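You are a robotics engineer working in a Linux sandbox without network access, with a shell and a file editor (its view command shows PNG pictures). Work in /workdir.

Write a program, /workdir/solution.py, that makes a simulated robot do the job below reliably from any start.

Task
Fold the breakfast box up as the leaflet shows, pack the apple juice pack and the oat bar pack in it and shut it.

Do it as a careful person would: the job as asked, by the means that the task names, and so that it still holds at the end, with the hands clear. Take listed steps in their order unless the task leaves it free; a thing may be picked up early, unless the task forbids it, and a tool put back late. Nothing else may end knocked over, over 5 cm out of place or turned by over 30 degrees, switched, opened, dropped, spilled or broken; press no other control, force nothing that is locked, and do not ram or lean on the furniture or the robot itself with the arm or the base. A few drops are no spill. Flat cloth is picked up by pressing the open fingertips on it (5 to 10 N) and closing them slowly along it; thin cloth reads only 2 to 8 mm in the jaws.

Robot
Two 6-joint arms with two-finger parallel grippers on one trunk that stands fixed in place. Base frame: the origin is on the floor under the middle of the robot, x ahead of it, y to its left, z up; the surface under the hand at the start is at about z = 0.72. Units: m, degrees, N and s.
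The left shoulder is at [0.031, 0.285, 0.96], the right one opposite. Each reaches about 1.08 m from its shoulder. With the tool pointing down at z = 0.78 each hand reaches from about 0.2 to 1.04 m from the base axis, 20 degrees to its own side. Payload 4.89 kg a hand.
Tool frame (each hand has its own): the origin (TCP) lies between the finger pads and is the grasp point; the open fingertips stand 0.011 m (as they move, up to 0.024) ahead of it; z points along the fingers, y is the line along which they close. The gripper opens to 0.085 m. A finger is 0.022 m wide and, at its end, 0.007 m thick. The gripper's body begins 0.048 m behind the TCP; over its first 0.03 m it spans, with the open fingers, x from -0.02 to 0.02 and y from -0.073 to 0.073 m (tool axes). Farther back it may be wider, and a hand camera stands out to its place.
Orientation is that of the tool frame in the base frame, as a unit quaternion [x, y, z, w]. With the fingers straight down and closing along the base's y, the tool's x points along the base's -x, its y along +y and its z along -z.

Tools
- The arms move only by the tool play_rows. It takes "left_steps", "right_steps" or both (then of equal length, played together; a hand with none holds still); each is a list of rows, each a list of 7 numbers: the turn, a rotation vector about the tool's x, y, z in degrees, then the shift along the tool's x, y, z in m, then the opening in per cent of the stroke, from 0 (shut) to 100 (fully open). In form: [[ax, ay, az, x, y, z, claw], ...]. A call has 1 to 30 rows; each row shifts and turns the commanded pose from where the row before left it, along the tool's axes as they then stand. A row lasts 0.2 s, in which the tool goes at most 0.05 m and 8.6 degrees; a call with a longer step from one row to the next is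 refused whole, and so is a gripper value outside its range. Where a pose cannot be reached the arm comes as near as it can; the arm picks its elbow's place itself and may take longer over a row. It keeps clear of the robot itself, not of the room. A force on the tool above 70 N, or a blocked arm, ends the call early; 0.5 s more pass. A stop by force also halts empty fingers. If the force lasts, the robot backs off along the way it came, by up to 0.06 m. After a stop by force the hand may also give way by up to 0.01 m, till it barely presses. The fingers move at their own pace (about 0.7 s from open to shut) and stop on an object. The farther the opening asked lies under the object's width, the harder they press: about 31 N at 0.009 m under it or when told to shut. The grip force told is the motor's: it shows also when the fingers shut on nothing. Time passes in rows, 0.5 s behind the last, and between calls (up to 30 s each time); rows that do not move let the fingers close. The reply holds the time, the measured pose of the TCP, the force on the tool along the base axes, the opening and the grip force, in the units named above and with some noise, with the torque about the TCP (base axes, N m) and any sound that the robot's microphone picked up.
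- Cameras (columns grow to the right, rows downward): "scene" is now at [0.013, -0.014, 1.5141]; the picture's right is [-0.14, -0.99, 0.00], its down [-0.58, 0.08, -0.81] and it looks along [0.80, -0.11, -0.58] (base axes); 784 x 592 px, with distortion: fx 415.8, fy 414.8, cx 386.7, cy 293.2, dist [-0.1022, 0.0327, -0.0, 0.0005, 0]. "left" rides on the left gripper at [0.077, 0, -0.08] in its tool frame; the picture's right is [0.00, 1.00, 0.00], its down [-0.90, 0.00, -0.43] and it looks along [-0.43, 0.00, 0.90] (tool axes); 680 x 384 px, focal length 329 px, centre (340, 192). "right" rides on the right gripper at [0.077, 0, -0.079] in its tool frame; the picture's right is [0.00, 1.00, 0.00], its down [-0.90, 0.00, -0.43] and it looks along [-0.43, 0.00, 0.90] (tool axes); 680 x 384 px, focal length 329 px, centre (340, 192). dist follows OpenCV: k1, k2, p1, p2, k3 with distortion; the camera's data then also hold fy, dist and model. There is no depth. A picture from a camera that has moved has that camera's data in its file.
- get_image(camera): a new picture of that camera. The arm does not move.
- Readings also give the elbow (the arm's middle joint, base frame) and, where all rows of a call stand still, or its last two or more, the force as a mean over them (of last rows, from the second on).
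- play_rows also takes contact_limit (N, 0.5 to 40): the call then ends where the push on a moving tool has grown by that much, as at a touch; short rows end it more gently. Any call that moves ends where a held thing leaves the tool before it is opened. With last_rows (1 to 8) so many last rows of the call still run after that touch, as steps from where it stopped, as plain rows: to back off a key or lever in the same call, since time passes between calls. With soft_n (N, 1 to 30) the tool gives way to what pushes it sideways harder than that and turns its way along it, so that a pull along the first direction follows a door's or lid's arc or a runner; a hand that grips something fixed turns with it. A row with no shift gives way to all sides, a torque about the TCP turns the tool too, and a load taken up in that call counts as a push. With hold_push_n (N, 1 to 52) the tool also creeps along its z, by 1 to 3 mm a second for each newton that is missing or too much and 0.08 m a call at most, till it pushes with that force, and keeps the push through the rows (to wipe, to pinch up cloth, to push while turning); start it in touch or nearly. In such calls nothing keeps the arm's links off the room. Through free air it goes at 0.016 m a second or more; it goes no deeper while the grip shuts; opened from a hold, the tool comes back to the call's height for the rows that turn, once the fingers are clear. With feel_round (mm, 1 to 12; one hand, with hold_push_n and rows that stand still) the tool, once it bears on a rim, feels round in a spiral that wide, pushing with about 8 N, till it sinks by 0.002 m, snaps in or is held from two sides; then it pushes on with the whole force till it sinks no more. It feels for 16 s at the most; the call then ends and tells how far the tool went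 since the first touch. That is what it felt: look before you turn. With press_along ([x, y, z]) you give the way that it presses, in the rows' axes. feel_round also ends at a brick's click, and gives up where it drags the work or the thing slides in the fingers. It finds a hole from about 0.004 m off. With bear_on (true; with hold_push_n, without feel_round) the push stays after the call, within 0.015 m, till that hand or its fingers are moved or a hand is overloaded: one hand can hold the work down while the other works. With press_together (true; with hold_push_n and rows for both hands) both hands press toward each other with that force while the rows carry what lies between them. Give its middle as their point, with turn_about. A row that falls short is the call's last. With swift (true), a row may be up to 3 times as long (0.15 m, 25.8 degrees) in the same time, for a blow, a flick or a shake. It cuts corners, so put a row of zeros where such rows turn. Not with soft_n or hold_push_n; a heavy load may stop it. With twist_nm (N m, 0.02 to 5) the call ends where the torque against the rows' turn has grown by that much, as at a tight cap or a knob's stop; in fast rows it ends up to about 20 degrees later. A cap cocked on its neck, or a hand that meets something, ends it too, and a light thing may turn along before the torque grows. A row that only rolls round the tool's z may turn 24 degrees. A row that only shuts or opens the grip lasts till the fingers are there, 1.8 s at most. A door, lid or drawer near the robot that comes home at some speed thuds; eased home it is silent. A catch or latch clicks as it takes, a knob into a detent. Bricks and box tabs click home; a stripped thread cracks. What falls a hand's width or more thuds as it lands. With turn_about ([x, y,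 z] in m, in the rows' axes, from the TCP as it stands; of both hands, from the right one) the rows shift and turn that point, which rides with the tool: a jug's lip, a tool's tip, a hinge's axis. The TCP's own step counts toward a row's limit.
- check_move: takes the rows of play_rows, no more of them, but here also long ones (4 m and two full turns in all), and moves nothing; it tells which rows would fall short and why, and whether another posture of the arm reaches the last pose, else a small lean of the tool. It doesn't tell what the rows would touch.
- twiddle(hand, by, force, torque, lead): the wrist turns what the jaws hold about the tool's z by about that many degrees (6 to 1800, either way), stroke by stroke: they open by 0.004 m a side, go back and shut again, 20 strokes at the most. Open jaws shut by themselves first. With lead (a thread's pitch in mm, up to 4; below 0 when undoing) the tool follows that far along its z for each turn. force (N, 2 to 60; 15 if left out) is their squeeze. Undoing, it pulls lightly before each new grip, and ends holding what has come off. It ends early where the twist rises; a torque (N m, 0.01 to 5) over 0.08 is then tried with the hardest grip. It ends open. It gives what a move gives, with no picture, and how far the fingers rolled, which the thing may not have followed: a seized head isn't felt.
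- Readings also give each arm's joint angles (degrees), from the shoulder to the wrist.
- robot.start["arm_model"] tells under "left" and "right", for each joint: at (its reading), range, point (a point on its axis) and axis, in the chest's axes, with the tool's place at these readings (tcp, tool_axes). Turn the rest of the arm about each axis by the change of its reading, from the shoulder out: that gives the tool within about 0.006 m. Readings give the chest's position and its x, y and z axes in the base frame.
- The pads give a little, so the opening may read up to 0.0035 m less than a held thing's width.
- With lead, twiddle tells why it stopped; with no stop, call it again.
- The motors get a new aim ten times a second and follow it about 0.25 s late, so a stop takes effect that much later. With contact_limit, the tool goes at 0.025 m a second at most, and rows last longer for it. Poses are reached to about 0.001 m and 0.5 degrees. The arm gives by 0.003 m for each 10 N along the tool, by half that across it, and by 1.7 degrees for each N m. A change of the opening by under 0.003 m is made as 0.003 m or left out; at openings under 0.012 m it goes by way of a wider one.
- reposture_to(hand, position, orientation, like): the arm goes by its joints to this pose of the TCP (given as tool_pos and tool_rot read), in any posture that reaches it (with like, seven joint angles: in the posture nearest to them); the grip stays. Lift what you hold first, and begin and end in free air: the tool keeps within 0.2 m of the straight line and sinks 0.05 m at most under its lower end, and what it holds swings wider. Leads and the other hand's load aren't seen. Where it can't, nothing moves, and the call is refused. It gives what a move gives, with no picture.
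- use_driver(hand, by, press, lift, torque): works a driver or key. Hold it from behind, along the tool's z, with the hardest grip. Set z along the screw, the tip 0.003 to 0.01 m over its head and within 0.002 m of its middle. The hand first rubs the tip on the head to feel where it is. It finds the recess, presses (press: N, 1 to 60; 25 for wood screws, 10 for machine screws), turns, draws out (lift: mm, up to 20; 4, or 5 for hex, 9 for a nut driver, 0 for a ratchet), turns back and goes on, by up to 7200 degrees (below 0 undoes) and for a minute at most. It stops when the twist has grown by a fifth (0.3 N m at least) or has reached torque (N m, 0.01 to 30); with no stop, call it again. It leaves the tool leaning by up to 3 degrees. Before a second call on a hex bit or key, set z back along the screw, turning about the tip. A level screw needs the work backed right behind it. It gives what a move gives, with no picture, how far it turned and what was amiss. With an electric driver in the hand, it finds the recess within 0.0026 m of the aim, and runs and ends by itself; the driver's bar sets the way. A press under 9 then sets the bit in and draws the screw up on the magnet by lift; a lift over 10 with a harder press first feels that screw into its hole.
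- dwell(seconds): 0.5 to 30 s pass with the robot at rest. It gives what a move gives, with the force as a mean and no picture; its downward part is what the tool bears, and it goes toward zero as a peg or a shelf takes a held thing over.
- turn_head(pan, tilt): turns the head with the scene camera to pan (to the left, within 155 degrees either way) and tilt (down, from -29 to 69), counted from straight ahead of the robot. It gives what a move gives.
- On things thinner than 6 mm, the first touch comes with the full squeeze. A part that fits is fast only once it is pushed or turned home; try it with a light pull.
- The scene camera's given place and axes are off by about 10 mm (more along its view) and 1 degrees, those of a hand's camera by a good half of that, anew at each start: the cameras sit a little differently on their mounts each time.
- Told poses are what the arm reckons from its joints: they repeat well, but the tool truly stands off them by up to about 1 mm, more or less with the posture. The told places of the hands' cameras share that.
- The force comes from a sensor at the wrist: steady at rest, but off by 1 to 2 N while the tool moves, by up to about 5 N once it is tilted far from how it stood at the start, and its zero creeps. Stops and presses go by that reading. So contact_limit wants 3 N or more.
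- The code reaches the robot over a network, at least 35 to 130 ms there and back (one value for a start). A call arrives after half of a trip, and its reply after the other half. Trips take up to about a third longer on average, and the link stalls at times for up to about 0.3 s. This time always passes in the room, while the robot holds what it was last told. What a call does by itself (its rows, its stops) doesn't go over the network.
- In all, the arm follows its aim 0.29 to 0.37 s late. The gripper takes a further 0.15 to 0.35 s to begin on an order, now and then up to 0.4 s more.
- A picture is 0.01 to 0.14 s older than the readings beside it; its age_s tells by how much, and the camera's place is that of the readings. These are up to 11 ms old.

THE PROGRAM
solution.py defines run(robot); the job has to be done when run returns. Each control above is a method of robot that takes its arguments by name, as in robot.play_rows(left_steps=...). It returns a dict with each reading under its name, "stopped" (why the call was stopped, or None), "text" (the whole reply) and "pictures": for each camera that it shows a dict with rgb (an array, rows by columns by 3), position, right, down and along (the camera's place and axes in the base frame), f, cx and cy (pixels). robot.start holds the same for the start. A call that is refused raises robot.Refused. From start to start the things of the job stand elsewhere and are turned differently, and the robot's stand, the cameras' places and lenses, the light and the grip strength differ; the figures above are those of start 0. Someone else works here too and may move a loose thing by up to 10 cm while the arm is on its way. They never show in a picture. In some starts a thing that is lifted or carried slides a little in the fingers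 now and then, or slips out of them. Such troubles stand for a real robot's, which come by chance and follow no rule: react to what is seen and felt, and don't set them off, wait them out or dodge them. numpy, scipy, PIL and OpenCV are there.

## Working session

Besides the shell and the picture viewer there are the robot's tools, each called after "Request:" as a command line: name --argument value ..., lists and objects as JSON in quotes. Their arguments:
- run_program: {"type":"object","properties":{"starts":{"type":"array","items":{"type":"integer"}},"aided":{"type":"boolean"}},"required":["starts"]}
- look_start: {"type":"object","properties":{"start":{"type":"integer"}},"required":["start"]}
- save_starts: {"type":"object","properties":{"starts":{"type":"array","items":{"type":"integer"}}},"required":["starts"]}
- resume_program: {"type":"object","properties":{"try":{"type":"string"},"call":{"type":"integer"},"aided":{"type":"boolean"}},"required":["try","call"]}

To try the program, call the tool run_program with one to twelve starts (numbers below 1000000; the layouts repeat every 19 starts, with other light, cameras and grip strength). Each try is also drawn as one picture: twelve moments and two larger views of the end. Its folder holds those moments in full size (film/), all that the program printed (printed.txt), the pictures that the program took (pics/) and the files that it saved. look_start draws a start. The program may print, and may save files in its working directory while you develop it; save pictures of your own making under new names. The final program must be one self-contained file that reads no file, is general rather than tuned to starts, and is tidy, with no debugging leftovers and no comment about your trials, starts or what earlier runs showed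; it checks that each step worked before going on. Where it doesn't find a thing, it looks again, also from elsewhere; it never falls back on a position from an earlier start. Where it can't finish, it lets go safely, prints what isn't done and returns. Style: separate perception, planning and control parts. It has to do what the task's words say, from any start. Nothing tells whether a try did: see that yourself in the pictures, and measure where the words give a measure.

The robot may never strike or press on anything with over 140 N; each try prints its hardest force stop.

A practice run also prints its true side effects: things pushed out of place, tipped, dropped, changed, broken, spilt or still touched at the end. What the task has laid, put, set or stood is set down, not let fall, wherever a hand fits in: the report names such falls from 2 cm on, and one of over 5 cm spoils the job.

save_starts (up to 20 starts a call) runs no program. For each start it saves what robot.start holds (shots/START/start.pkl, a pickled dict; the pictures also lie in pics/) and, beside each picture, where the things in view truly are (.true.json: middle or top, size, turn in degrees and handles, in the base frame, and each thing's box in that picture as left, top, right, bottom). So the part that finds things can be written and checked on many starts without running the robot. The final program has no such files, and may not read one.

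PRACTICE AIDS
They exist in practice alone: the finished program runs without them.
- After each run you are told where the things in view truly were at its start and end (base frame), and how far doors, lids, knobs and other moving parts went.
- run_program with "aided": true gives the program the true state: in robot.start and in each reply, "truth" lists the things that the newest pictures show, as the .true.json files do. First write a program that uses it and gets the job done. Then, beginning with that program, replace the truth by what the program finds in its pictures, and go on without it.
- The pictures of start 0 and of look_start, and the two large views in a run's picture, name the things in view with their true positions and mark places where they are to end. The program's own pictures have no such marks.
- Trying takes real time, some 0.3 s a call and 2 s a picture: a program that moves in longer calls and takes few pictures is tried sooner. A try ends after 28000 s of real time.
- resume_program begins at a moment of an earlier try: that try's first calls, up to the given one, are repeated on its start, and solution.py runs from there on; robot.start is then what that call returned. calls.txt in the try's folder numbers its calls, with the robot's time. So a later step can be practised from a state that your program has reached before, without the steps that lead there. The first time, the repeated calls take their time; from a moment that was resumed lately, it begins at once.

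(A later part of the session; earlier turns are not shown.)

```bash
cd /workdir && ls && ls dev src build && wc -l src/*.py solution.py && cat src/5_job.py
```

```text
__pycache__
build
dev
pics
runs
shots
solution.py
src
start0
tmp
build:
final_071.py
logged_059.py
src_071

dev:
__pycache__
build.sh
cmp.py
dry.py
ed.py
env.py
ev_box.py
ev_cal.py
ev_edge.py
ev_in.py
ev_pack.py
lib.py
logging_tail.py
looks.py
model.py
mont.py
oracle.py
ph.py
replay.py
resume.py
smoke.py
spy.py
surveyed.py
t1.py
t2.py
t3.py
t4.py
t5.py
t6.py
tail_survey.py
x1.py
x2.py

src:
1_geometry.py
2_perception.py
3_planning.py
4_control.py
5_job.py
   207 src/1_geometry.py
   499 src/2_perception.py
   564 src/3_planning.py
   122 src/4_control.py
   528 src/5_job.py
  1920 solution.py
  3840 total


# ======================================================================================
# The job
# ======================================================================================

TRIES = 3               # for each step
SET_TIME = 5            # a crease has to be held this long to take its set
LID_LEAN = -33          # the lid bends back over the hand that folds the back wall
EAR_LEAN = -38          # the ears drag on the table while their wall is raised


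class Job:
    """Does the steps in the leaflet's order and looks at the box after each."""

    def __init__(self, robot):
        self.arms = Arms(robot)
        self.eyes = Eyes(robot)
        self.box = None
        self.edge = None
        self.holder = None      # the hand that holds the box down
        self.carried = None     # the grip on a pack that is off the table
        self.bar = None         # how the bar lies in the box

    def steps(self):
        return [('finding the blank', self.survey),
                ('making room for the work', self.make_room),
                ('folding the back wall', self.fold_back_wall),
                ('folding the front wall', self.fold_front_wall),
                ('folding the right ears', partial(self.fold_ears, 'right')),
                ('folding the left ears', partial(self.fold_ears, 'left')),
                ('folding the left side wall', partial(self.fold_side_wall, 'left')),
                ('folding the right side wall', partial(self.fold_side_wall, 'right')),
                ("sliding the box off the table's edge", self.slide_inward),
                ('packing the oat bar', self.pack_bar),
                ('packing the apple juice', self.pack_juice),
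                ('folding the right wing', partial(self.fold_wing, 'right')),
                ('folding the left wing', partial(self.fold_wing, 'left')),
                ('folding the flap', self.fold_flap),
                ('shutting the lid', self.shut_lid)]

    # ---- Checking the steps and getting over mishaps

    def attempt(self, name, step):
        """Does a step; if it fails, the hands draw back and begin it anew."""
        for _ in range(TRIES - 1):
            try:
                return step()
            except Trouble as trouble:
                print(f'Once more {name}: {trouble}.')
                self.withdraw()
        return step()

    @contextmanager
    def folding(self, expected, least):
        """Ends a fold, even one cut short, with a look at whether its creases stand at their least angles."""
        unsure = least
        try:
            yield
        except Trouble as trouble:
            print(f'A fold was cut short: {trouble}.')
            self.withdraw()
            self.go_both({hand: [standby(side)] for hand, side in SIDE.items()})
            unsure = expected
        self.look(expected, unsure)
        for crease, angle in least.items():
            if self.box.angles[crease] < angle:
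                raise Trouble(f'the {crease} stands at {self.box.angles[crease]:.0f} degrees')

    def withdraw(self):
        """Sets down what is carried, draws the fingers out, the holding hand's last, and parks the hands."""
        if self.carried:
            hand, lowest = self.carried.hand, self.carried.pose(0, 0).position[2]
            with suppress(Trouble):
                self.arms.rise(hand, lowest - self.arms.aim[hand].position[2], step=0.005, contact_limit=4)
            self.carried = None
        for hand in sorted(HANDS, key=lambda hand: hand == self.holder):
            with suppress(Trouble):
                self.arms.relax(hand)
                self.arms.set_opening(hand, self.arms.measured(hand).opening + 0.012)
                self.arms.move(hand, backed(self.arms.aim[hand], 0.08), step=0.015)
        self.park()

    # ---- Moving and looking in the box's frame

    def go(self, hand, *poses, **options):
        return self.go_both({hand: poses}, **options)

    def go_both(self, paths, **options):
        return self.arms.move_both({hand: [self.box.frame.place(pose) for pose in poses]
                                    for hand, poses in paths.items()}, **options)

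    def look(self, folds=None, unsure=()):
        """Finds the box anew, given the folds just made; tells whether it stood where expected."""
        expected = self.box.folded(folds or {})
        found = self.eyes.locate(expected, unsure) or self.eyes.locate(expected, unsure)
        if found is None:
            raise Trouble('the box is not to be seen')
        self.box = expected.at(found.frame).folded({crease: found.angles[crease] for crease in folds or {}})
        distance, swing = expected.frame.offset_to(found.frame)
        return distance < 0.006 and abs(swing) < 3

    def reach(self, paths):
        """Takes hands to poses near the box, and anew if the box has been moved meanwhile."""
        for _ in range(3):
            self.go_both(paths)
            if self.look():
                return
            paths = {hand: poses[-1:] for hand, poses in paths.items()}
        raise Trouble('the box does not stay in place')

    def park(self):
        self.holder = None
        self.arms.move_both({hand: way_to_park(hand, self.arms.aim[hand]) for hand in HANDS})

    # ---- Holding and sliding the box

    def hold_down(self, hand, hold, force=25):
        self.go(hand, on_floor(*hold, 0.012))
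        self.go(hand, on_floor(*hold, 0.0015), step=0.004)
        self.bear_on(hand, force)

    def bear_on(self, hand, force):
        for _ in range(3):
            self.arms.press(hand, force)
            if self.arms.force(hand) > force / 2:
                self.holder = hand
                return
        raise Trouble('the hand finds no hold on the box')

    def let_go(self, height=0.03):
        opening = self.arms.aim[self.holder].opening
        self.arms.rise(self.holder, height, opening + 0.005 if opening else 0.0)
        self.holder = None

    def slide(self, holds, goal):
        """Presses fingertips on the card and takes it along over the table."""
        self.go_both({hand: [on_floor(*hold, 0.015)] for hand, hold in holds.items()})
        self.go_both({hand: [on_floor(*hold)] for hand, hold in holds.items()}, step=0.004)
        frames = slide_frames(self.box.frame, goal)
        self.arms.move_both({hand: [frame.place(on_floor(*hold)) for frame in frames]
                             for hand, hold in holds.items()})
        self.arms.move_both({hand: [frames[-1].place(on_floor(*hold, 0.04))] for hand, hold in holds.items()})
        self.box = self.box.at(goal)
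        self.look()

    def stands_at(self, goal, tolerance, swing_tolerance):
        distance, swing = self.box.frame.offset_to(goal)
        return distance < tolerance and abs(swing) < swing_tolerance

    def drag_blank(self, goal):
        for _ in range(9):
            if self.stands_at(goal, 0.003, 1):
                return
            stage = drag_stage(self.box.frame, goal)
            holds = drag_holds(self.box.frame, stage, self.edge)
            self.go_both({hand: [on_floor(*hold, 0.05)] for hand, hold in holds.items()})
            if self.look():
                self.slide(holds, stage)
        raise Trouble("the blank does not come to the table's edge")

    def shove(self, hand, goal, tolerance=0.004):
        """A hand takes the box over and slides it by its floor to a place."""
        side = SIDE[hand]
        if self.holder == hand:
            self.let_go()
        else:
            if self.holder:
                self.let_go(0.1)
            self.go(HAND[-side], standby(-side))
            self.reach({hand: [standby(side), on_floor(*middle_hold(side), 0.1)]})
        for _ in range(5):
            if self.stands_at(goal, tolerance, 2.5):
                return
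            self.go(hand, on_floor(*middle_hold(side), 0.04))
            self.slide({hand: middle_hold(side)}, goal)
        raise Trouble('the box does not slide to its place')

    def hold_at(self, place, hand, hold):
        self.shove(hand, place)
        self.go(hand, on_floor(*hold, 0.035))
        self.hold_down(hand, hold)
        self.look()

    # ---- Getting ready

    def survey(self):
        """Finds the blank, calibrates the cameras on it and finds the table's edge."""
        self.park()
        self.box = self.eyes.find_blank()
        for poses in zip(*(survey_poses(hand, self.box.frame.origin) for hand in HANDS)):
            self.arms.move_both({hand: [pose] for hand, pose in zip(HANDS, poses)})
            self.box = self.eyes.calibrate(self.box)
        self.edge = self.eyes.find_edge() or self.search(0.4, self.eyes.find_edge, "table's edge")
        self.park()

    def search(self, x, find, name):
        """Looks for a thing with the hands' cameras, from several places over the table."""
        self.park()
        for poses in search_poses(x):
            self.arms.move_both(poses)
            found = find()
            if found:
                self.park()
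                return found
        raise Trouble(f'the {name} is not to be seen')

    def make_room(self):
        """Chooses where to work, and puts a pack aside if it lies where the blank or the hands have to go."""
        packs = [self.find_pack(pack) for pack in (BAR, JUICE)]
        clutter = self.eyes.find_clutter(self.edge, self.box, packs)
        self.edge = best_station(self.edge, clutter)
        area = work_area(self.box.frame, self.edge)
        for lying in packs:
            if clearance(lying, area) < 0.012:
                self.put_aside(lying, area, clutter)

    # ---- Front and back wall

    def fold_back_wall(self):
        self.drag_blank(self.edge.moved(0, ROCKING_DEPTH))
        self.get_under_lid()
        with self.folding({'back wall': 90, 'lid': LID_LEAN, 'left back ear': EAR_LEAN, 'right back ear': EAR_LEAN},
                          {'back wall': 75, 'lid': -60}):
            self.let_go()
            self.go('left', on_floor(*BACK_WALL_HOLD, 0.025))
            self.hold_down('left', BACK_WALL_HOLD)
            self.look()
            self.go('right', *back_wall_raising(), step=0.03)
            self.overfold(1, back_wall_pose, 162, 163.5)
            self.go('right', *back_wall_leaving())

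    def get_under_lid(self):
        """Rocks the blank on the table's edge to get a finger under its far end, and bends that end up."""
        self.go_both({'left': [on_floor(*ROCKING_HOLD, 0.04)], 'right': WAY_TO_FLAP})
        if not self.look():
            raise Trouble('the blank has been moved')
        self.hold_down('left', ROCKING_HOLD, 12)
        self.rock(22, 12)
        self.go('right', UNDER_FLAP)
        self.rock(-22, 25)
        self.go('right', *(under_lid(angle) for angle in (25, 38, 50, 65, 80)), step=0.03)
        self.arms.wait(3)
        self.go('right', *(under_lid(angle) for angle in (65, 50, 35)))
        self.look({'back wall': 38, 'lid': 3}, ['back wall'])
        if self.box.angles['back wall'] < 15:
            raise Trouble('no finger gets under the lid')

    def rock(self, angle, force):
        start = self.edge.take_in(self.arms.aim['left'])
        poses = [self.edge.place(swung(start, np.zeros(3), rx(angle * step / 6))) for step in range(1, 7)]
        self.arms.move('left', *poses, hold_push_n=force, bear_on=True)

    def overfold(self, end, pose_at, angle, goal):
        """Bends a wall on until the hand, which gives under the load, truly holds it at an angle."""
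        for _ in range(6):
            self.go('right', pose_at(angle), step=0.004, settle=1)
            reached = wall_angle_at(end, self.box.frame.take_in(self.arms.measured('right')))
            if reached > goal - 1 or self.arms.force('right') > 40:
                break
            angle += min(goal - reached, 6)
        self.arms.wait(SET_TIME)

    def fold_front_wall(self):
        self.hold_at(front_wall_place(self.edge), 'left', FRONT_WALL_HOLD)
        with self.folding({'front wall': 90, 'left front ear': EAR_LEAN, 'right front ear': EAR_LEAN},
                          {'front wall': 75}):
            self.go('right', *front_wall_raising(), step=0.03)
            self.overfold(-1, front_wall_pose, 160, 158)
            self.go('right', *front_wall_leaving())

    # ---- Ears and side walls

    def fold_ears(self, hand):
        side = SIDE[hand]
        ears = [f'{hand} front ear', f'{hand} back ear']
        self.hold_at(front_wall_place(self.edge), HAND[-side], middle_hold(-side))
        with self.folding(dict.fromkeys(ears, 88), dict.fromkeys(ears, 60)):
            for end in (-1, 1):
                self.go(hand, *ear_folding(side, end), step=0.03)
                self.arms.wait(SET_TIME)
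                self.go(hand, *ear_leaving(side, end))
            self.go(hand, standby(side))

    def fold_side_wall(self, hand):
        side = SIDE[hand]
        parts = [f'{hand} {part}' for part in ('outer wall', 'wall top', 'inner wall')]
        self.hold_at(self.edge.moved(0, FOLDING_DEPTH), HAND[-side], side_wall_hold(-side))
        with self.folding(dict.fromkeys(parts, 90), {parts[0]: 75}):
            self.right_walls(hand)
            self.get_under_side_wall(hand)
            self.arms.clicks = 0
            self.go(hand, *side_wall_lifting(side), step=0.02, settle=2)
            self.go(hand, *(side_wall_raised(side, angle) for angle in (70, 80, 90)), step=0.015)
            self.go(hand, *side_wall_rolling(side), step=0.01, swing=5)
            self.go(hand, *side_wall_closing(side), step=0.002, settle=2)
            self.press_tabs_home(hand)
            self.arms.rise(hand, 0.1)
            self.go(hand, standby(side))
        if not self.arms.clicks:
            raise Trouble(f'the tabs of the {hand} side wall have not clicked home')
        self.box = self.box.locked([*parts, f'{hand} front ear', f'{hand} back ear'])

    def right_walls(self, hand):
        """Pushes the back and the front wall upright, so that their ears stand on the floor."""
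        for end in (1, -1):
            way, upright = wall_righting(SIDE[hand], end)
            self.go(hand, *way)
            self.go(hand, upright, step=0.004, settle=1)
            self.go(hand, way[-1], step=0.006)
            self.go(hand, *way[::-1])

    def get_under_side_wall(self, hand):
        dive = side_wall_dive(SIDE[hand])
        self.go(hand, dive[0])
        self.look()
        self.go(hand, dive[1])
        if not self.go(hand, *dive[2:], step=0.005, contact_limit=10):
            raise Trouble('no finger gets under the side wall')

    def press_tabs_home(self, hand):
        """Pinches the double wall shut and pushes it down until its tabs click into the floor."""
        side = SIDE[hand]
        for first, height, force in ((0.008, 0.0255, 50), (0.0, 0.016, 56), (0.0, 0.016, 60)):
            for opening in np.arange(first, -0.001, -0.004):
                self.go(hand, side_wall_pinch(side, height, opening), step=0.004, settle=2)
                if self.arms.measured(hand).opening < DOUBLE_WALL + 0.0003:
                    break
            self.arms.push_down(hand, force)
            self.arms.relax(hand)
            self.arms.set_opening(hand, 0.0255)
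            if self.arms.clicks:
                return

    def slide_inward(self):
        self.box = self.box.locked(['front wall', 'back wall'])
        self.shove('left', packing_place(self.edge), 0.012)
        self.park()

    # ---- Packs

    def find_pack(self, pack):
        return (self.eyes.find_pack(pack, self.box, ['scene'])
                or self.search(self.edge.x, partial(self.eyes.find_pack, pack, self.box, HANDS), pack.name))

    def holds_pack(self, hand):
        return self.eyes.sees_held(hand) or self.arms.grip_force(hand) > 0.7

    def pick_up(self, lying):
        hand = 'left' if lying.frame.y > self.box.frame.y else 'right'
        for _ in range(4):
            grip = self.straddle(hand, lying)
            if grip and self.squeeze(grip):
                self.eyes.memorise(hand, grip.lying)
                self.carried = grip
                self.arms.move(hand, grip.pose(0.015, grip.shut), step=0.01)
                self.arms.move(hand, grip.pose(0.04, grip.shut), step=0.02)
                if self.holds_pack(hand):
                    return grip
                self.carried = None
            self.arms.set_opening(hand, Grip(hand, lying).wide)
            self.arms.rise(hand, TABLE_Z + 0.19 - self.arms.aim[hand].position[2])
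            seen = self.eyes.find_pack(lying.pack, self.box, [hand])
            if seen is None:
                self.park()
            lying = seen or self.find_pack(lying.pack)
        raise Trouble(f'the {lying.pack.name} cannot be picked up')

    def straddle(self, hand, lying):
        """Lowers the open fingers round a pack, watching that it stays where it is."""
        for height, leeway, options in ((0.16, 0.03, {}), (0.07, 0.015, {}), (0.03, 0.008, {}),
                                        (0, 0.006, dict(step=0.005, contact_limit=5))):
            grip = Grip(hand, lying)
            arrived = self.arms.move(hand, grip.pose(height, grip.wide), **options)
            lying = self.eyes.find_pack(lying.pack, self.box, [hand])
            if not arrived or lying is None or grip.frame.offset_to(lying.frame)[0] > leeway:
                return None
        return grip

    def squeeze(self, grip):
        """Closes the fingers in light touches, each a little closer, until they bear on the pack.

        The fingers can neither creep nor make a small step, and a deep first touch dents a carton.
        """
        for under in SQUEEZES:
            grip.shut = grip.lying.width - under
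            self.arms.set_opening(grip.hand, grip.shut + 0.004)
            self.arms.set_opening(grip.hand, grip.shut)
            if under > LEAST_SQUEEZE and self.arms.grip_force(grip.hand) > grip.lying.pack.grip_force:
                return True
        return self.arms.grip_force(grip.hand) > 0.5

    def set_down(self, grip, frame, point, yaw=0.0, lean=0.0):
        """Lowers the pack to a point of a frame, or until it touches, and draws the fingers out."""
        def over(height):
            return frame.place(grip.carrying(vec(*point) + (0, 0, height), yaw, lean))

        self.arms.move(grip.hand, over(0.015), step=0.03)
        self.arms.move(grip.hand, over(0.0005), step=0.003, settle=1, contact_limit=6)
        self.arms.set_opening(grip.hand, grip.loose)
        self.carried = None
        self.arms.rise(grip.hand, 0.02, step=0.01)

    def still_carries(self, grip):
        if not self.holds_pack(grip.hand):
            self.carried = None
        return self.carried is not None

    def put_aside(self, lying, area, clutter):
        grip = self.pick_up(lying)
        place = spare_place(grip.lying.at(grip.frame), self.edge, area, clutter)
        self.arms.move(grip.hand, place.place(grip.carrying((0, 0, 0.03))), step=0.03)
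        if self.still_carries(grip):
            self.set_down(grip, place, (0, 0, 0))
        self.park()
        if clearance(self.find_pack(lying.pack), area) < 0.002:
            raise Trouble(f'the {lying.pack.name} is still in the way')

    def put_in_box(self, lying, height):
        """Takes a pack to its place in the box; gives the hand that is then over the box."""
        y, lean = PLACE_IN_BOX[lying.pack]
        grip = self.pick_up(lying)
        hand, yaw = grip.hand, 90 - SIDE[grip.hand] * 90
        self.look()
        self.reach({hand: way_into_box(grip, self.box)})
        if self.still_carries(grip):
            self.go(hand, grip.carrying((0, y, 0.075), yaw, lean))
            self.set_down(grip, self.box.frame, (0, y, height), yaw, lean)
            self.go(hand, grip.carrying(OVER_BOX, yaw, lean)._replace(opening=grip.loose), step=0.02)
        self.find_in_box(lying.pack, hand)
        return hand

    def find_in_box(self, pack, hand):
        lying = self.eyes.find_pack(pack, self.box, [hand])
        if lying is None or not lies_in(lying, self.box):
            raise Trouble(f'the {pack.name} is not seen in the box')
        return lying

    def pack_bar(self):
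        """The bar is pushed to the back wall, which leaves room for the fingers that bring the juice."""
        self.bar = self.find_pack(BAR)
        if not lies_in(self.bar, self.box):
            hand = self.put_in_box(self.bar, CARD)
            self.go(hand, bar_pusher(-0.033, 0.09), bar_pusher(-0.033, 0.045), step=0.03)
            if self.go(hand, bar_pusher(-0.033, 0.009), bar_pusher(0.01, 0.009), step=0.005, contact_limit=6):
                self.go(hand, bar_pusher(-0.005, 0.012))
            self.arms.rise(hand, 0.05)
            self.go(hand, bar_pusher(-0.02, 0.11))
            self.bar = self.find_in_box(BAR, hand)
            self.park()

    def pack_juice(self):
        lying = self.find_pack(JUICE)
        if not lies_in(lying, self.box):
            self.put_in_box(lying, juice_level(self.bar, self.box))
            self.park()

    # ---- Lid

    def lid_lean(self):
        return self.box.angles['back wall'] + self.box.angles['lid'] - 90

    def fold_wing(self, hand):
        """One hand pinches the lid while the other folds the wing."""
        side = SIDE[hand]
        other, lid = HAND[-side], self.lid_lean()
        ready = lid_pinch(-side, lid, 0.038, 0.05)
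        self.look()
        self.reach({other: [beside(ready, -side), ready], hand: wing_approach(side, lid)})
        with self.folding({f'{hand} wing': 91, 'lid': lid}, {f'{hand} wing': 75}):
            self.go(other, lid_pinch(-side, lid, 0.038), step=0.015)
            self.arms.set_opening(other, 0.0)
            self.go(hand, *wing_folding(side, lid), step=0.03)
            self.arms.wait(SET_TIME)
            self.go(hand, *wing_leaving(side, lid))
            self.arms.set_opening(other, 0.038)
            self.go(other, ready, beside(ready, -side))

    def hold_rim(self, way):
        """The left hand holds the box by a side wall's rim; the right hand goes its way meanwhile."""
        self.reach({'left': [on_rim(-1, 0.1), on_rim(-1, 0.03)], 'right': way})
        self.go('left', on_rim(-1, 0.015))
        self.go('left', on_rim(-1, 0.002), step=0.004)
        self.bear_on('left', 15)
        self.look()

    def fold_flap(self):
        lid, flap, rest = self.lid_lean(), self.box.angles['flap'], SET_SHARE * FLAP_FOLD
        ready = flap_pinch(lid, flap, 0.038, 0.06)
        self.hold_rim([beside(ready, 1), ready])
        with self.folding({'flap': rest}, {'flap': 35}):
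            self.go('right', flap_pinch(lid, flap, 0.038), step=0.02)
            self.arms.set_opening('right', 0.0)
            self.go('right', *(flap_pinch(lid, angle, 0.0) for angle in np.linspace(flap, FLAP_FOLD, 14)[1:]))
            self.arms.wait(SET_TIME)
            self.go('right', *(flap_pinch(lid, angle, 0.0) for angle in np.linspace(FLAP_FOLD, rest, 7)[1:]))
            self.arms.set_opening('right', 0.038)
            self.go('right', flap_pinch(lid, rest, 0.038, 0.06))

    def shut_lid(self):
        lid = self.lid_lean()
        if not self.holder:
            self.hold_rim([standby(1)])
        with self.folding({'lid': 90, 'flap': 90}, {'lid': 80}):
            self.go('right', *lid_approach(lid), step=0.03)
            self.go('right', *lid_lowering(lid), step=0.012, swing=5)
            self.go('right', *flap_tucking(lid), step=0.012, swing=5)
            self.go('right', *lid_pressing(), step=0.012, swing=5)
            self.arms.wait(8)
            self.arms.rise('right', 0.06, step=0.01)
            self.let_go()
            self.park()
            self.arms.wait(3)


def run(robot):
    job = Job(robot)
    steps = job.steps()
    for number, (name, step) in enumerate(steps):
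        try:
            job.attempt(name, step)
        except (Trouble, robot.Refused) as trouble:
            print(f'Gave up {name}: {trouble}.')
            print('Not done:', ', '.join(name for name, _ in steps[number:]) + '.')
            with suppress(Trouble, robot.Refused):
                job.withdraw()
            return
    print('The box is folded, packed and shut.')
```

```bash
cd /workdir && cat src/4_control.py
```

```text
# ======================================================================================
# Control
# ======================================================================================

class Arms:
    """Turns paths of poses in the base frame into the robot's rows."""

    LOADED = 6          # N; a hand that bears more stands off its aim
    GIVE = 0.0003       # by so much for each N
    LEEWAY = 0.025      # an arm may fall this much short of a pose on its way

    def __init__(self, robot):
        self.robot = robot
        self.reading = robot.start
        self.aim = {hand: self.measured(hand)._replace(opening=STROKE) for hand in HANDS}
        self.clicks = 0

    def measured(self, hand):
        return Pose(vec(*self.reading[f'{hand}_tool_pos']),
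                    Rotation.from_quat(self.reading[f'{hand}_tool_rot']).as_matrix(),
                    self.reading[f'{hand}_width'])

    def force(self, hand):
        return np.linalg.norm(self.reading[f'{hand}_wrist_force'])

    def grip_force(self, hand, readings=3):
        """The mean of several readings, since a light grip is hardly above their noise."""
        total = self.reading[f'{hand}_gripper_force']
        for _ in range(readings - 1):
            self.wait(0.5)
            total += self.reading[f'{hand}_gripper_force']
        return total / readings

    def move(self, hand, *poses, **options):
        return self.move_both({hand: poses}, **options)

    def move_both(self, paths, step=0.04, swing=8, settle=0, **options):
        """Follows straight lines through the poses; tells whether it got there without a touch."""
        queue = {hand: self._divide(self.aim[hand], poses, step, swing) for hand, poses in paths.items()}
        while any(queue.values()):
            count = max(map(len, queue.values())) + settle
            settle = 0
            queue = {hand: poses + poses[-1:] * (count - len(poses)) for hand, poses in queue.items()}
            done = self._play({hand: poses[:30] for hand, poses in queue.items()}, options)
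            if done is None:
                return False
            queue = {hand: self._divide(self.aim[hand], poses[done:done + 1], 0.045, 8.4) + poses[done + 1:]
                     for hand, poses in queue.items()}
        return True

    def press(self, hand, force, rows=4):
        """Presses down with a force, which stays until that hand moves again."""
        aim = self.aim[hand]
        self._play({hand: [aim] * rows}, dict(hold_push_n=force, bear_on=True,
                                              press_along=(-aim.rotation[2]).tolist()))

    def push_down(self, hand, force):
        """Lowers the aim, in ever shorter steps, until the hand pushes with a force."""
        for _ in range(9):
            lack = force - self.force(hand)
            if lack < 4:
                return
            self.rise(hand, -self.GIVE * lack, step=0.003)

    def rise(self, hand, height, opening=None, **options):
        self.move(hand, shifted(self.aim[hand], vec(0, 0, height), opening), **options)

    def relax(self, hand):
        """Takes the load off a hand without moving it."""
        self.move(hand, self.measured(hand)._replace(opening=self.aim[hand].opening), step=0.005)

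    def set_opening(self, hand, opening):
        self.move(hand, self.aim[hand]._replace(opening=opening), settle=3)

    def wait(self, seconds):
        self.reading = self.robot.dwell(seconds=seconds)

    @staticmethod
    def _divide(start, poses, step, swing):
        rows = []
        for pose in poses:
            shift = pose.position - start.position
            spin = Rotation.from_matrix(start.rotation.T @ pose.rotation).as_rotvec()
            count = max(1, int(np.ceil(max(np.linalg.norm(shift) / step,
                                           np.degrees(np.linalg.norm(spin)) / swing))))
            rows += [Pose(start.position + shift * share,
                          start.rotation @ Rotation.from_rotvec(spin * share).as_matrix(), pose.opening)
                     for share in np.arange(1, count + 1) / count]
            start = pose
        return rows

    def _rows(self, hand, poses):
        rows, last = [], self.aim[hand]
        for pose in poses:
            spin = Rotation.from_matrix(last.rotation.T @ pose.rotation).as_rotvec(degrees=True)
            shift = last.rotation.T @ (pose.position - last.position)
            rows.append([*spin.tolist(), *shift.tolist(), float(np.clip(pose.opening / STROKE * 100, 0, 100))])
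            last = pose
        return rows

    def _play(self, paths, options):
        """Plays one call; gives the number of rows that were done, or None after a touch."""
        steps = {f'{hand}_steps': self._rows(hand, poses) for hand, poses in paths.items()}
        self.reading = self.robot.play_rows(**steps, **options)
        self.clicks += str(self.reading.get('heard')).count('click')
        stopped = self.reading['stopped'] or ''
        short = re.search(r'row (\d+).*short by ([\d.]+) m', self.reading['text'])
        row = re.search(r'row (\d+)', stopped) or short
        done = int(row.group(1)) if row else len(next(iter(paths.values())))
        for hand, poses in paths.items():
            self.aim[hand] = poses[min(done, len(poses)) - 1]
            if stopped or short or 'hold_push_n' in options or self.force(hand) < self.LOADED:
                self.aim[hand] = self.measured(hand)._replace(opening=self.aim[hand].opening)
        if 'held thing left' in stopped:
            return done - 1
        if 'contact_limit' in options and 'as was asked' in stopped:
            return None
        if stopped or short and float(short.group(2)) > self.LEEWAY:
            raise Trouble(stopped or 'an arm could not reach its pose')
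        return done
```

```bash
cd /workdir && cat src/1_geometry.py && cat src/2_perception.py | head -260
```

```text
"""Folds the breakfast box, packs the oat bar and the apple juice, and shuts the lid.

The flat blank is drawn to the table's edge, where a finger can get under its panels.  One hand
then holds it down while the other folds; each crease is bent well past a right angle, because
the card springs back.  Lengths are in metres and angles in degrees.

Parts: geometry, perception, planning, control, and the job itself.
"""
import re
from collections import namedtuple
from contextlib import contextmanager, suppress
from functools import partial

import cv2
import numpy as np
from scipy.spatial import cKDTree
from scipy.spatial.transform import Rotation


class Trouble(Exception):
    """A step could not be done."""


# ======================================================================================
# Geometry
# ======================================================================================

TABLE_Z = 0.72
CARD = 0.003                    # thickness of the card
SET_SHARE = 0.587               # share of a held fold that a crease keeps
HANDS = ('left', 'right')
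SIDE = {'left': -1, 'right': 1}
HAND = {-1: 'left', 1: 'right'}

STROKE = 0.085
PAD_HALF_WIDTH = 0.011
PAD_THICKNESS = 0.0065

Pose = namedtuple('Pose', 'position rotation opening')
Panel = namedtuple('Panel', 'parent pivot axis outline')
Pack = namedtuple('Pack', 'name length width height hues saturation grip_force')

BAR = Pack('oat bar pack', 0.104, 0.038, 0.018, (10, 42), 0.3, 0.9)
JUICE = Pack('apple juice pack', 0.088, 0.047, 0.032, (75, 119), 0.17, 2.0)


def vec(*values):
    return np.array(values, float)


def unit(angle):
    return vec(np.cos(np.radians(angle)), np.sin(np.radians(angle)))


def heading(direction):
    return float(np.degrees(np.arctan2(direction[1], direction[0])))


def wrap(angle, period=360):
    return (angle + period / 2) % period - period / 2


def turn(axis, angle):
    return cv2.Rodrigues(vec(*axis) * np.radians(angle))[0]


def rx(angle):
    return turn((1, 0, 0), angle)


def ry(angle):
    return turn((0, 1, 0), angle)


def rz(angle):
    return turn((0, 0, 1), angle)


class Frame:
    """An upright frame on the table top.

    For the box, X runs to its right, Y to its lid, and the origin is the middle of its floor.
    For a pack, X runs along its length.  For the table's edge, X runs along it and Y inward.
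    """

    def __init__(self, x, y, yaw):
        self.x, self.y, self.yaw = float(x), float(y), float(yaw)
        self.origin = vec(x, y, TABLE_Z)
        self.rotation = rz(yaw)

    def to_base(self, points):
        return np.asarray(points, float) @ self.rotation.T + self.origin

    def to_local(self, points):
        return (np.asarray(points, float) - self.origin) @ self.rotation

    def place(self, pose):
        return Pose(self.to_base(pose.position), self.rotation @ pose.rotation, pose.opening)

    def take_in(self, pose):
        return Pose(self.to_local(pose.position), self.rotation.T @ pose.rotation, pose.opening)

    def moved(self, x, y):
        return Frame(*self.to_base((x, y, 0))[:2], self.yaw)

    def offset_to(self, other):
        """Distance and turn from this frame to another."""
        return np.hypot(other.x - self.x, other.y - self.y), wrap(other.yaw - self.yaw)

    def towards(self, other, share):
        return Frame(self.x + (other.x - self.x) * share, self.y + (other.y - self.y) * share,
                     self.yaw + wrap(other.yaw - self.yaw) * share)


def build_net():
    """The panels of the flat blank, in the box's frame."""
    def oblong(x0, x1, y0, y1):
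        return [(x0, y0), (x1, y0), (x1, y1), (x0, y1)]

    def panel(parent, pivot, axis, outline, flip=(1, 1)):
        outline = np.array(outline, float) * flip / 1000
        return Panel(parent, vec(*pivot, 0) / 1000, vec(*axis, 0),
                     outline if flip[0] * flip[1] > 0 else outline[::-1])

    ear = [(90, 62), (140, 62), (144, 65.5), (144, 109.5), (119, 123.3), (90, 125.3)]
    wing = [(82, 130), (92, 131.5), (102, 135), (112, 142), (122, 152), (133, 167), (142.5, 181),
            (142.5, 214), (82, 235)]
    flap = [(-78, 242.5), (78, 242.5), (78, 290), (66, 304), (-66, 304), (-78, 290)]
    inner = [(169.1, -56.5), (235, -53), (235, 53), (169.1, 56.5)]
    net = {'floor': panel(None, (0, 0), (0, 0), oblong(-93.2, 93.2, -59, 59)),
           'front wall': panel('floor', (0, -59), (-1, 0), oblong(-90, 90, -127.3, -59)),
           'back wall': panel('floor', (0, 59), (1, 0), oblong(-90, 90, 59, 128)),
           'lid': panel('back wall', (0, 128), (1, 0), oblong(-82, 82, 128, 242.5)),
           'flap': panel('lid', (0, 242.5), (1, 0), flap)}
    for side, name in HAND.items():
        def add(part, parent, hinge_x, outline, end=1):
            net[f'{name} {part}'] = panel(parent, (side * hinge_x, 0), (0, -side), outline, (side, end))

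        add('front ear', 'front wall', 89.9, ear, -1)
        add('back ear', 'back wall', 89.9, ear)
        add('outer wall', 'floor', 93.2, oblong(93.2, 162.3, -60.2, 60.2))
        add('wall top', f'{name} outer wall', 162.3, oblong(162.3, 169.1, -57, 57))
        add('inner wall', f'{name} wall top', 169.1, inner)
        add('wing', 'lid', 82, wing)
    return net


NET = build_net()


def panel_frames(angles):
    """For each panel the rotation and shift that take its flat mid-plane to its folded place."""
    frames = {'floor': (np.eye(3), vec(0, 0, CARD / 2))}
    for name, panel in NET.items():
        if panel.parent:
            rotation, shift = frames[panel.parent]
            fold = turn(panel.axis, angles.get(name, 0))
            frames[name] = (rotation @ fold, shift + rotation @ (panel.pivot - fold @ panel.pivot))
    return frames


def carried_by(crease):
    """The panels that move when a crease is folded."""
    return [crease] + [name for child, panel in NET.items() if panel.parent == crease
                       for name in carried_by(child)]


class Box:
    """What is known of the box: where it stands, how far each crease is folded, and which can swing."""

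    def __init__(self, frame, angles=None, loose=()):
        self.frame = frame
        self.angles = {**dict.fromkeys(NET, 0.0), **(angles or {})}
        self.loose = tuple(name for name in NET if name in loose)

    def at(self, frame):
        return Box(frame, self.angles, self.loose)

    def folded(self, angles):
        return Box(self.frame, {**self.angles, **angles}, (*self.loose, *angles))

    def locked(self, creases):
        return Box(self.frame, {**self.angles, **dict.fromkeys(creases, 90.0)}, set(self.loose) - set(creases))

    def panels(self):
        """For each panel the rotation and shift that take its flat mid-plane to the base frame."""
        return {name: (self.frame.rotation @ rotation, self.frame.to_base(shift))
                for name, (rotation, shift) in panel_frames(self.angles).items()}

    def faces(self):
        return [NET[name].outline @ rotation.T[:2] + shift for name, (rotation, shift) in self.panels().items()]


class Lying:
    """A pack at a place, flat or rolled on to one of its narrow sides."""

    def __init__(self, pack, frame, roll=0):
        self.pack, self.frame, self.roll = pack, frame, roll
        self.width, self.height = (pack.height, pack.width) if roll else (pack.width, pack.height)

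    def at(self, frame):
        return Lying(self.pack, frame, self.roll)

    def to_base(self, points):
        """Takes points of a cube from -1 to 1 to the pack."""
        half = vec(self.pack.length, self.pack.width, self.pack.height) / 2
        return self.frame.to_base(points * half @ rx(self.roll).T + (0, 0, self.height / 2))


# ======================================================================================
# Perception
# ======================================================================================

CAMERAS = ('scene', 'left', 'right')
MOUNT_ERROR = np.repeat([0.012, 0.02, 0.007, 0.012, 0.007, 0.012], 3)   # m and rad, camera by camera
NEAR = 0.01
PLAN_CORNER = vec(0.2, -0.7)        # the table as seen from above: rows along x, columns along y
PLAN_PITCH = 0.004
PLAN_POINTS = np.dstack([*np.mgrid[:300, :350] * PLAN_PITCH + PLAN_CORNER[:, None, None],
                         np.full((300, 350), TABLE_Z)])

Palette = namedtuple('Palette', 'gains card_warmth')


def warmth(rgb):
    """How much redder than blue a colour is, whatever its brightness."""
    return (rgb[..., 0] - rgb[..., 2]) / (rgb[..., 0] + 10)


class View:
    """A picture without distortion, white-balanced on the grey table."""

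    def __init__(self, camera, picture, palette=None):
        self.mount_part = slice(6 * CAMERAS.index(camera), 6 * CAMERAS.index(camera) + 6)
        self.focal = vec(picture['f'], picture.get('fy', picture['f']))
        self.centre = vec(picture['cx'], picture['cy'])
        self.told_position = vec(*picture['position'])
        self.told_axes = np.array([picture['right'], picture['down'], picture['along']], float)
        self.mount(np.zeros(len(MOUNT_ERROR)))
        rgb = np.asarray(picture['rgb'], np.float32)
        if picture.get('dist') is not None:
            matrix = np.vstack([np.column_stack([np.diag(self.focal), self.centre]), (0, 0, 1)])
            rgb = cv2.undistort(rgb, matrix, vec(*picture['dist']))
        rgb = cv2.GaussianBlur(rgb, (0, 0), 0.7)
        self.palette = palette or self._learn_palette(rgb)
        self.rgb = rgb * self.palette.gains
        self.hue, self.saturation, self.value = cv2.split(cv2.cvtColor(self.rgb, cv2.COLOR_RGB2HSV))
        self.tint = self.rgb[..., 0] - self.rgb[..., 2]
        self.card = (warmth(self.rgb) > 0.68 * self.palette.card_warmth) & (self.hue > 18) & (self.hue < 55)
        arm_like = (self.value < 75) | ((self.hue > 180) & (self.hue < 230) & (self.saturation > 0.25))
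        self.evidence = np.where(self.card, 1, np.where(arm_like, -0.2, -1)).astype(np.float32)

    def _learn_palette(self, rgb):
        colours = self.sample(rgb, self.project(PLAN_POINTS[90:180, 75:275])).reshape(-1, 3)
        colours = colours[colours.min(axis=1) > 45]
        table = np.median(colours[warmth(colours) < np.percentile(warmth(colours), 15) + 0.08], axis=0)
        gains = (table.mean() / table).astype(np.float32)
        warm = warmth(colours * gains)
        return Palette(gains, np.median(warm[warm > 0.24]) if (warm > 0.24).mean() > 0.05 else 0.38)

    def mount(self, errors):
        """Takes out a shift and a turn of the camera on its mount, both in its own axes."""
        error = errors[self.mount_part]
        self.position = self.told_position + error[:3] @ self.told_axes
        self.axes = Rotation.from_rotvec(error[3:]).as_matrix().T @ self.told_axes

    def to_camera(self, points):
        return (points - self.position) @ self.axes.T

    def project(self, points):
        """Pixels of points; those behind the camera fall outside the picture."""
        seen = self.to_camera(points)
        ahead = seen[..., 2:] > NEAR
        return np.where(ahead, seen[..., :2] / np.where(ahead, seen[..., 2:], 1) * self.focal + self.centre, -1e4)

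    def on_level(self, pixels, height):
        """The points at a height over the table that pixels show."""
        rays = np.column_stack([(pixels - self.centre) / self.focal, np.ones(len(pixels))]) @ self.axes
        return self.position + rays * (TABLE_Z + height - self.position[2]) / np.minimum(rays[:, 2:], -0.01)

    def shows(self, pixels, margin=0):
        return np.all((pixels >= margin) & (pixels < vec(*self.card.shape[::-1]) - 1 - margin), axis=-1)

    @staticmethod
    def sample(image, pixels):
        """The image at a table of pixels, and zero outside it."""
        return cv2.remap(np.asarray(image, np.float32), np.clip(pixels, -9, 9999).astype(np.float32), None,
                         cv2.INTER_LINEAR)

    def silhouette(self, faces):
        """The pixels that convex faces cover."""
        mask = np.zeros(self.card.shape, np.uint8)
        for face in faces:
            corners = self._ahead(self.to_camera(face))
            if len(corners):
                pixels = corners[:, :2] / corners[:, 2:] * self.focal + self.centre
                cv2.fillPoly(mask, [np.round(pixels * 16).astype(np.int32)], 1, shift=4)
        return mask

    @staticmethod
    def _ahead(corners):
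        """The part of a face that lies ahead of the camera."""
        if corners[:, 2].min() > NEAR:
            return corners
        kept = []
        for one, other in zip(corners, np.roll(corners, -1, axis=0)):
            if one[2] > NEAR:
                kept.append(one)
            if (one[2] > NEAR) != (other[2] > NEAR):
                kept.append(one + (other - one) * (NEAR - one[2]) / (other[2] - one[2]))
        return np.array(kept)


# ---- The box: a coarse search by its area, then a fit of its outline

def sample_outlines(pitch=0.004):
    """Points along the edges of the flat panels, with the way along each edge and the panel's number."""
    points, ways, owners = [], [], []
    for number, panel in enumerate(NET.values()):
        for start, end in zip(panel.outline, np.roll(panel.outline, -1, axis=0)):
            length = np.linalg.norm(end - start)
            for share in (np.arange(round(length / pitch)) + 0.5) / max(1, round(length / pitch)):
                points.append((*(start + share * (end - start)), 0))
                ways.append((*(end - start) / length, 0))
                owners.append(number)
    return np.array(points), np.array(ways), np.array(owners)


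OUTLINE, OUTLINE_WAY, OUTLINE_OWNER = sample_outlines()
MOVES_WITH = {crease: np.isin(list(NET), carried_by(crease)) for crease in NET}


def agreement(box, views):
    """The area of card that the box would cover in the views, less the area of background (m^2)."""
    faces = box.faces()
    return sum(float((view.evidence * view.silhouette(faces)).sum())
               * (max(0.2, np.linalg.norm(box.frame.origin - view.position)) / view.focal[0]) ** 2
               for view in views)


def search_table(box, view, swings, distance):
    """The box at the place and turn, within the given bounds, that agree best with a view."""
    pixels = view.project(PLAN_POINTS)
    evidence = view.sample(view.evidence, pixels)
    found = []
    for swing in swings:
        turned = Frame(box.frame.x, box.frame.y, box.frame.yaw + swing)
        shape = view.sample(view.silhouette(box.at(turned).faces()), pixels)
        shape = 2 * shape - cv2.dilate(shape, np.ones((7, 7)))
        left, top, width, height = cv2.boundingRect((shape != 0).astype(np.uint8))
        scores = cv2.matchTemplate(evidence, shape[top:top + height, left:left + width], cv2.TM_CCORR)
        dx, dy = (np.indices(scores.shape) - vec(top, left)[:, None, None]) * PLAN_PITCH
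        best = np.argmax(np.where(np.hypot(dx, dy) <= distance, scores, -np.inf))
        found.append((scores.flat[best], turned.x + dx.flat[best], turned.y + dy.flat[best], turned.yaw))
    return box.at(Frame(*max(found)[1:]))


def search_crease(box, crease, views):
    """The box with a crease at the angle that agrees best with the views, or as it is if none shows."""
    def merit(angle):
        return agreement(box.folded({crease: angle}), views) - 4e-6 * abs(angle - box.angles[crease])

    return box.folded({crease: max((box.angles[crease], *range(-40, 111, 10)), key=merit)})


def card_edges(view, pixels, normals, reaches):
    """How far along each normal the card ends (pixels); NaN where it does not within reach."""
    steps = np.arange(-int(reaches.max()) - 4, int(reaches.max()) + 5)
    lines = pixels[:, None] + normals[:, None] * steps[:, None]
    along = (normals[:, ::-1] * (-1, 1))[:, None]
    tint, one_side, other_side = (view.sample(view.tint, lines + along * shift) for shift in (0, -1, 1))
    card = view.sample(view.card, lines) > 0.5
    fall = tint[:, 1:-3] - tint[:, 3:-1]
    before, here, after = fall[:, :-2], fall[:, 1:-1], fall[:, 2:]
    ends = (card[:, :-6] & ~card[:, 6:] & view.shows(lines[:, 3:-3], 4) & (here > 4)
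            & (here >= before) & (here > after) & (abs(one_side - other_side)[:, 3:-3] < 0.6 * here))
    offsets = steps[3:-3] + 0.5 * (after - before) / np.maximum(2 * here - before - after, 1e-6)
    offsets = np.where(ends & (abs(offsets) < reaches[:, None]), offsets, np.inf)
    nearest = offsets[np.arange(len(pixels)), abs(offsets).argmin(axis=1)]
    return np.where(np.isfinite(nearest), nearest, np.nan)


def outline_matches(box, view, reach):
    """Points of the box's silhouette, the ways out of it, how far the card ends from there, and their panels."""
    panels = list(box.panels().values())
    rotations = np.array([rotation for rotation, _ in panels])[OUTLINE_OWNER]
    points = np.einsum('nij,nj->ni', rotations, OUTLINE) + np.array([shift for _, shift in panels])[OUTLINE_OWNER]
    facing = np.sign(np.sum(rotations[..., 2] * (view.position - points), axis=1, keepdims=True))
    points += facing * rotations[..., 2] * CARD / 2
    outward = facing * np.cross(np.einsum('nij,nj->ni', rotations, OUTLINE_WAY), view.position - points)
    outward /= np.linalg.norm(outward, axis=1, keepdims=True)
    pixels = view.project(points)
    normals = (outward @ view.axes.T)[:, :2]
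    scale = view.focal[0] / np.maximum(view.to_camera(points)[:, 2], NEAR) / np.linalg.norm(normals, axis=1)
    normals /= np.linalg.norm(normals, axis=1, keepdims=True)
    beyond = pixels + normals * (2 + 0.002 * scale)[:, None]
    free = view.sample(view.silhouette(box.faces()), beyond[None])[0] == 0
    chosen = np.flatnonzero(free & view.shows(pixels, 2))
    gaps = np.full(len(points), np.nan)
    if len(chosen):
        gaps[chosen] = card_edges(view, pixels[chosen], normals[chosen],
                                  np.clip(reach * scale[chosen], 2, 80)) / scale[chosen]
    kept = np.isfinite(gaps)
    return points[kept], outward[kept], gaps[kept], scale[kept], OUTLINE_OWNER[kept]


def outline_equations(box, view, reach):
    """How the gaps between silhouette and card change with the box's place, its creases and the camera."""
    points, outward, gaps, scale, owners = outline_matches(box, view, reach)
    panels = box.panels()

    def by_turn(axis, pivot):
        return np.cross(points - pivot, outward) @ axis

    columns = [outward[:, 0], outward[:, 1], by_turn(vec(0, 0, 1), box.frame.origin)]
    for crease in box.loose:
        rotation, shift = panels[crease]
        columns.append(by_turn(rotation @ NET[crease].axis, rotation @ NET[crease].pivot + shift)
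                       * MOVES_WITH[crease][owners])
    by_camera = -np.hstack([outward @ view.axes.T, np.cross(points - view.position, outward) @ view.axes.T])
    noise = np.hypot(0.0005, 0.4 / scale)
    weights = (3 * noise) ** -2 / (1 + (gaps / np.maximum(noise, reach / 4)) ** 2)
    return np.column_stack(columns), by_camera, gaps, weights


REACHES = (0.024, 0.016, 0.01, 0.006, 0.004, 0.003, 0.003)     # how far an edge is sought, round by round
Mounts = namedtuple('Mounts', 'errors information')
Fit = namedtuple('Fit', 'box mounts support')


def fit_outline(start, views, mounts, reaches=REACHES):
    """Fits the box's place, its loose creases and the cameras' mounts to the card's edges."""
    count = 3 + len(start.loose)
    prior = np.zeros((count + len(MOUNT_ERROR),) * 2)
    prior[:count, :count] = np.diag(vec(0.02, 0.02, 0.1, *[0.1] * len(start.loose)) ** -2)
    prior[count:, count:] = mounts.information
    change = np.zeros(len(prior))
    box = start
    for reach in reaches:
        information, pull, support = prior.copy(), -prior @ change, 0
        for view in views:
            view.mount(mounts.errors + change[count:])
            by_box, by_camera, gaps, weights = outline_equations(box, view, reach)
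            slopes = np.zeros((len(gaps), len(prior)))
            slopes[:, :count], slopes[:, count:][:, view.mount_part] = by_box, by_camera
            information += slopes.T * weights @ slopes
            pull += slopes.T * weights @ gaps
            support += len(gaps)
        change += np.linalg.solve(information, pull)
        frame = Frame(*(vec(start.frame.x, start.frame.y, start.frame.yaw) + change[:3] * (1, 1, 180 / np.pi)))
        box = start.at(frame).folded({crease: start.angles[crease] + np.degrees(angle)
                                      for crease, angle in zip(start.loose, change[3:])})
    learnt = Mounts(mounts.errors + change[count:], np.linalg.inv(np.linalg.inv(information)[count:, count:]))
    return Fit(box, learnt, support)


# ---- The table

EDGE_ROUNDING = 0.002


def table_edge(views):
    """The frame of the near edge: the longest straight line with bare table on its far side alone."""
    xs, ys = np.arange(0.25, 0.75, 0.001), np.arange(-0.4, 0.4, 0.003)
    points = np.dstack([*np.meshgrid(xs, ys, indexing='ij'), np.full((len(xs), len(ys)), TABLE_Z)])
    votes = np.zeros(points.shape[:2], np.float32)
    for view in views:
```

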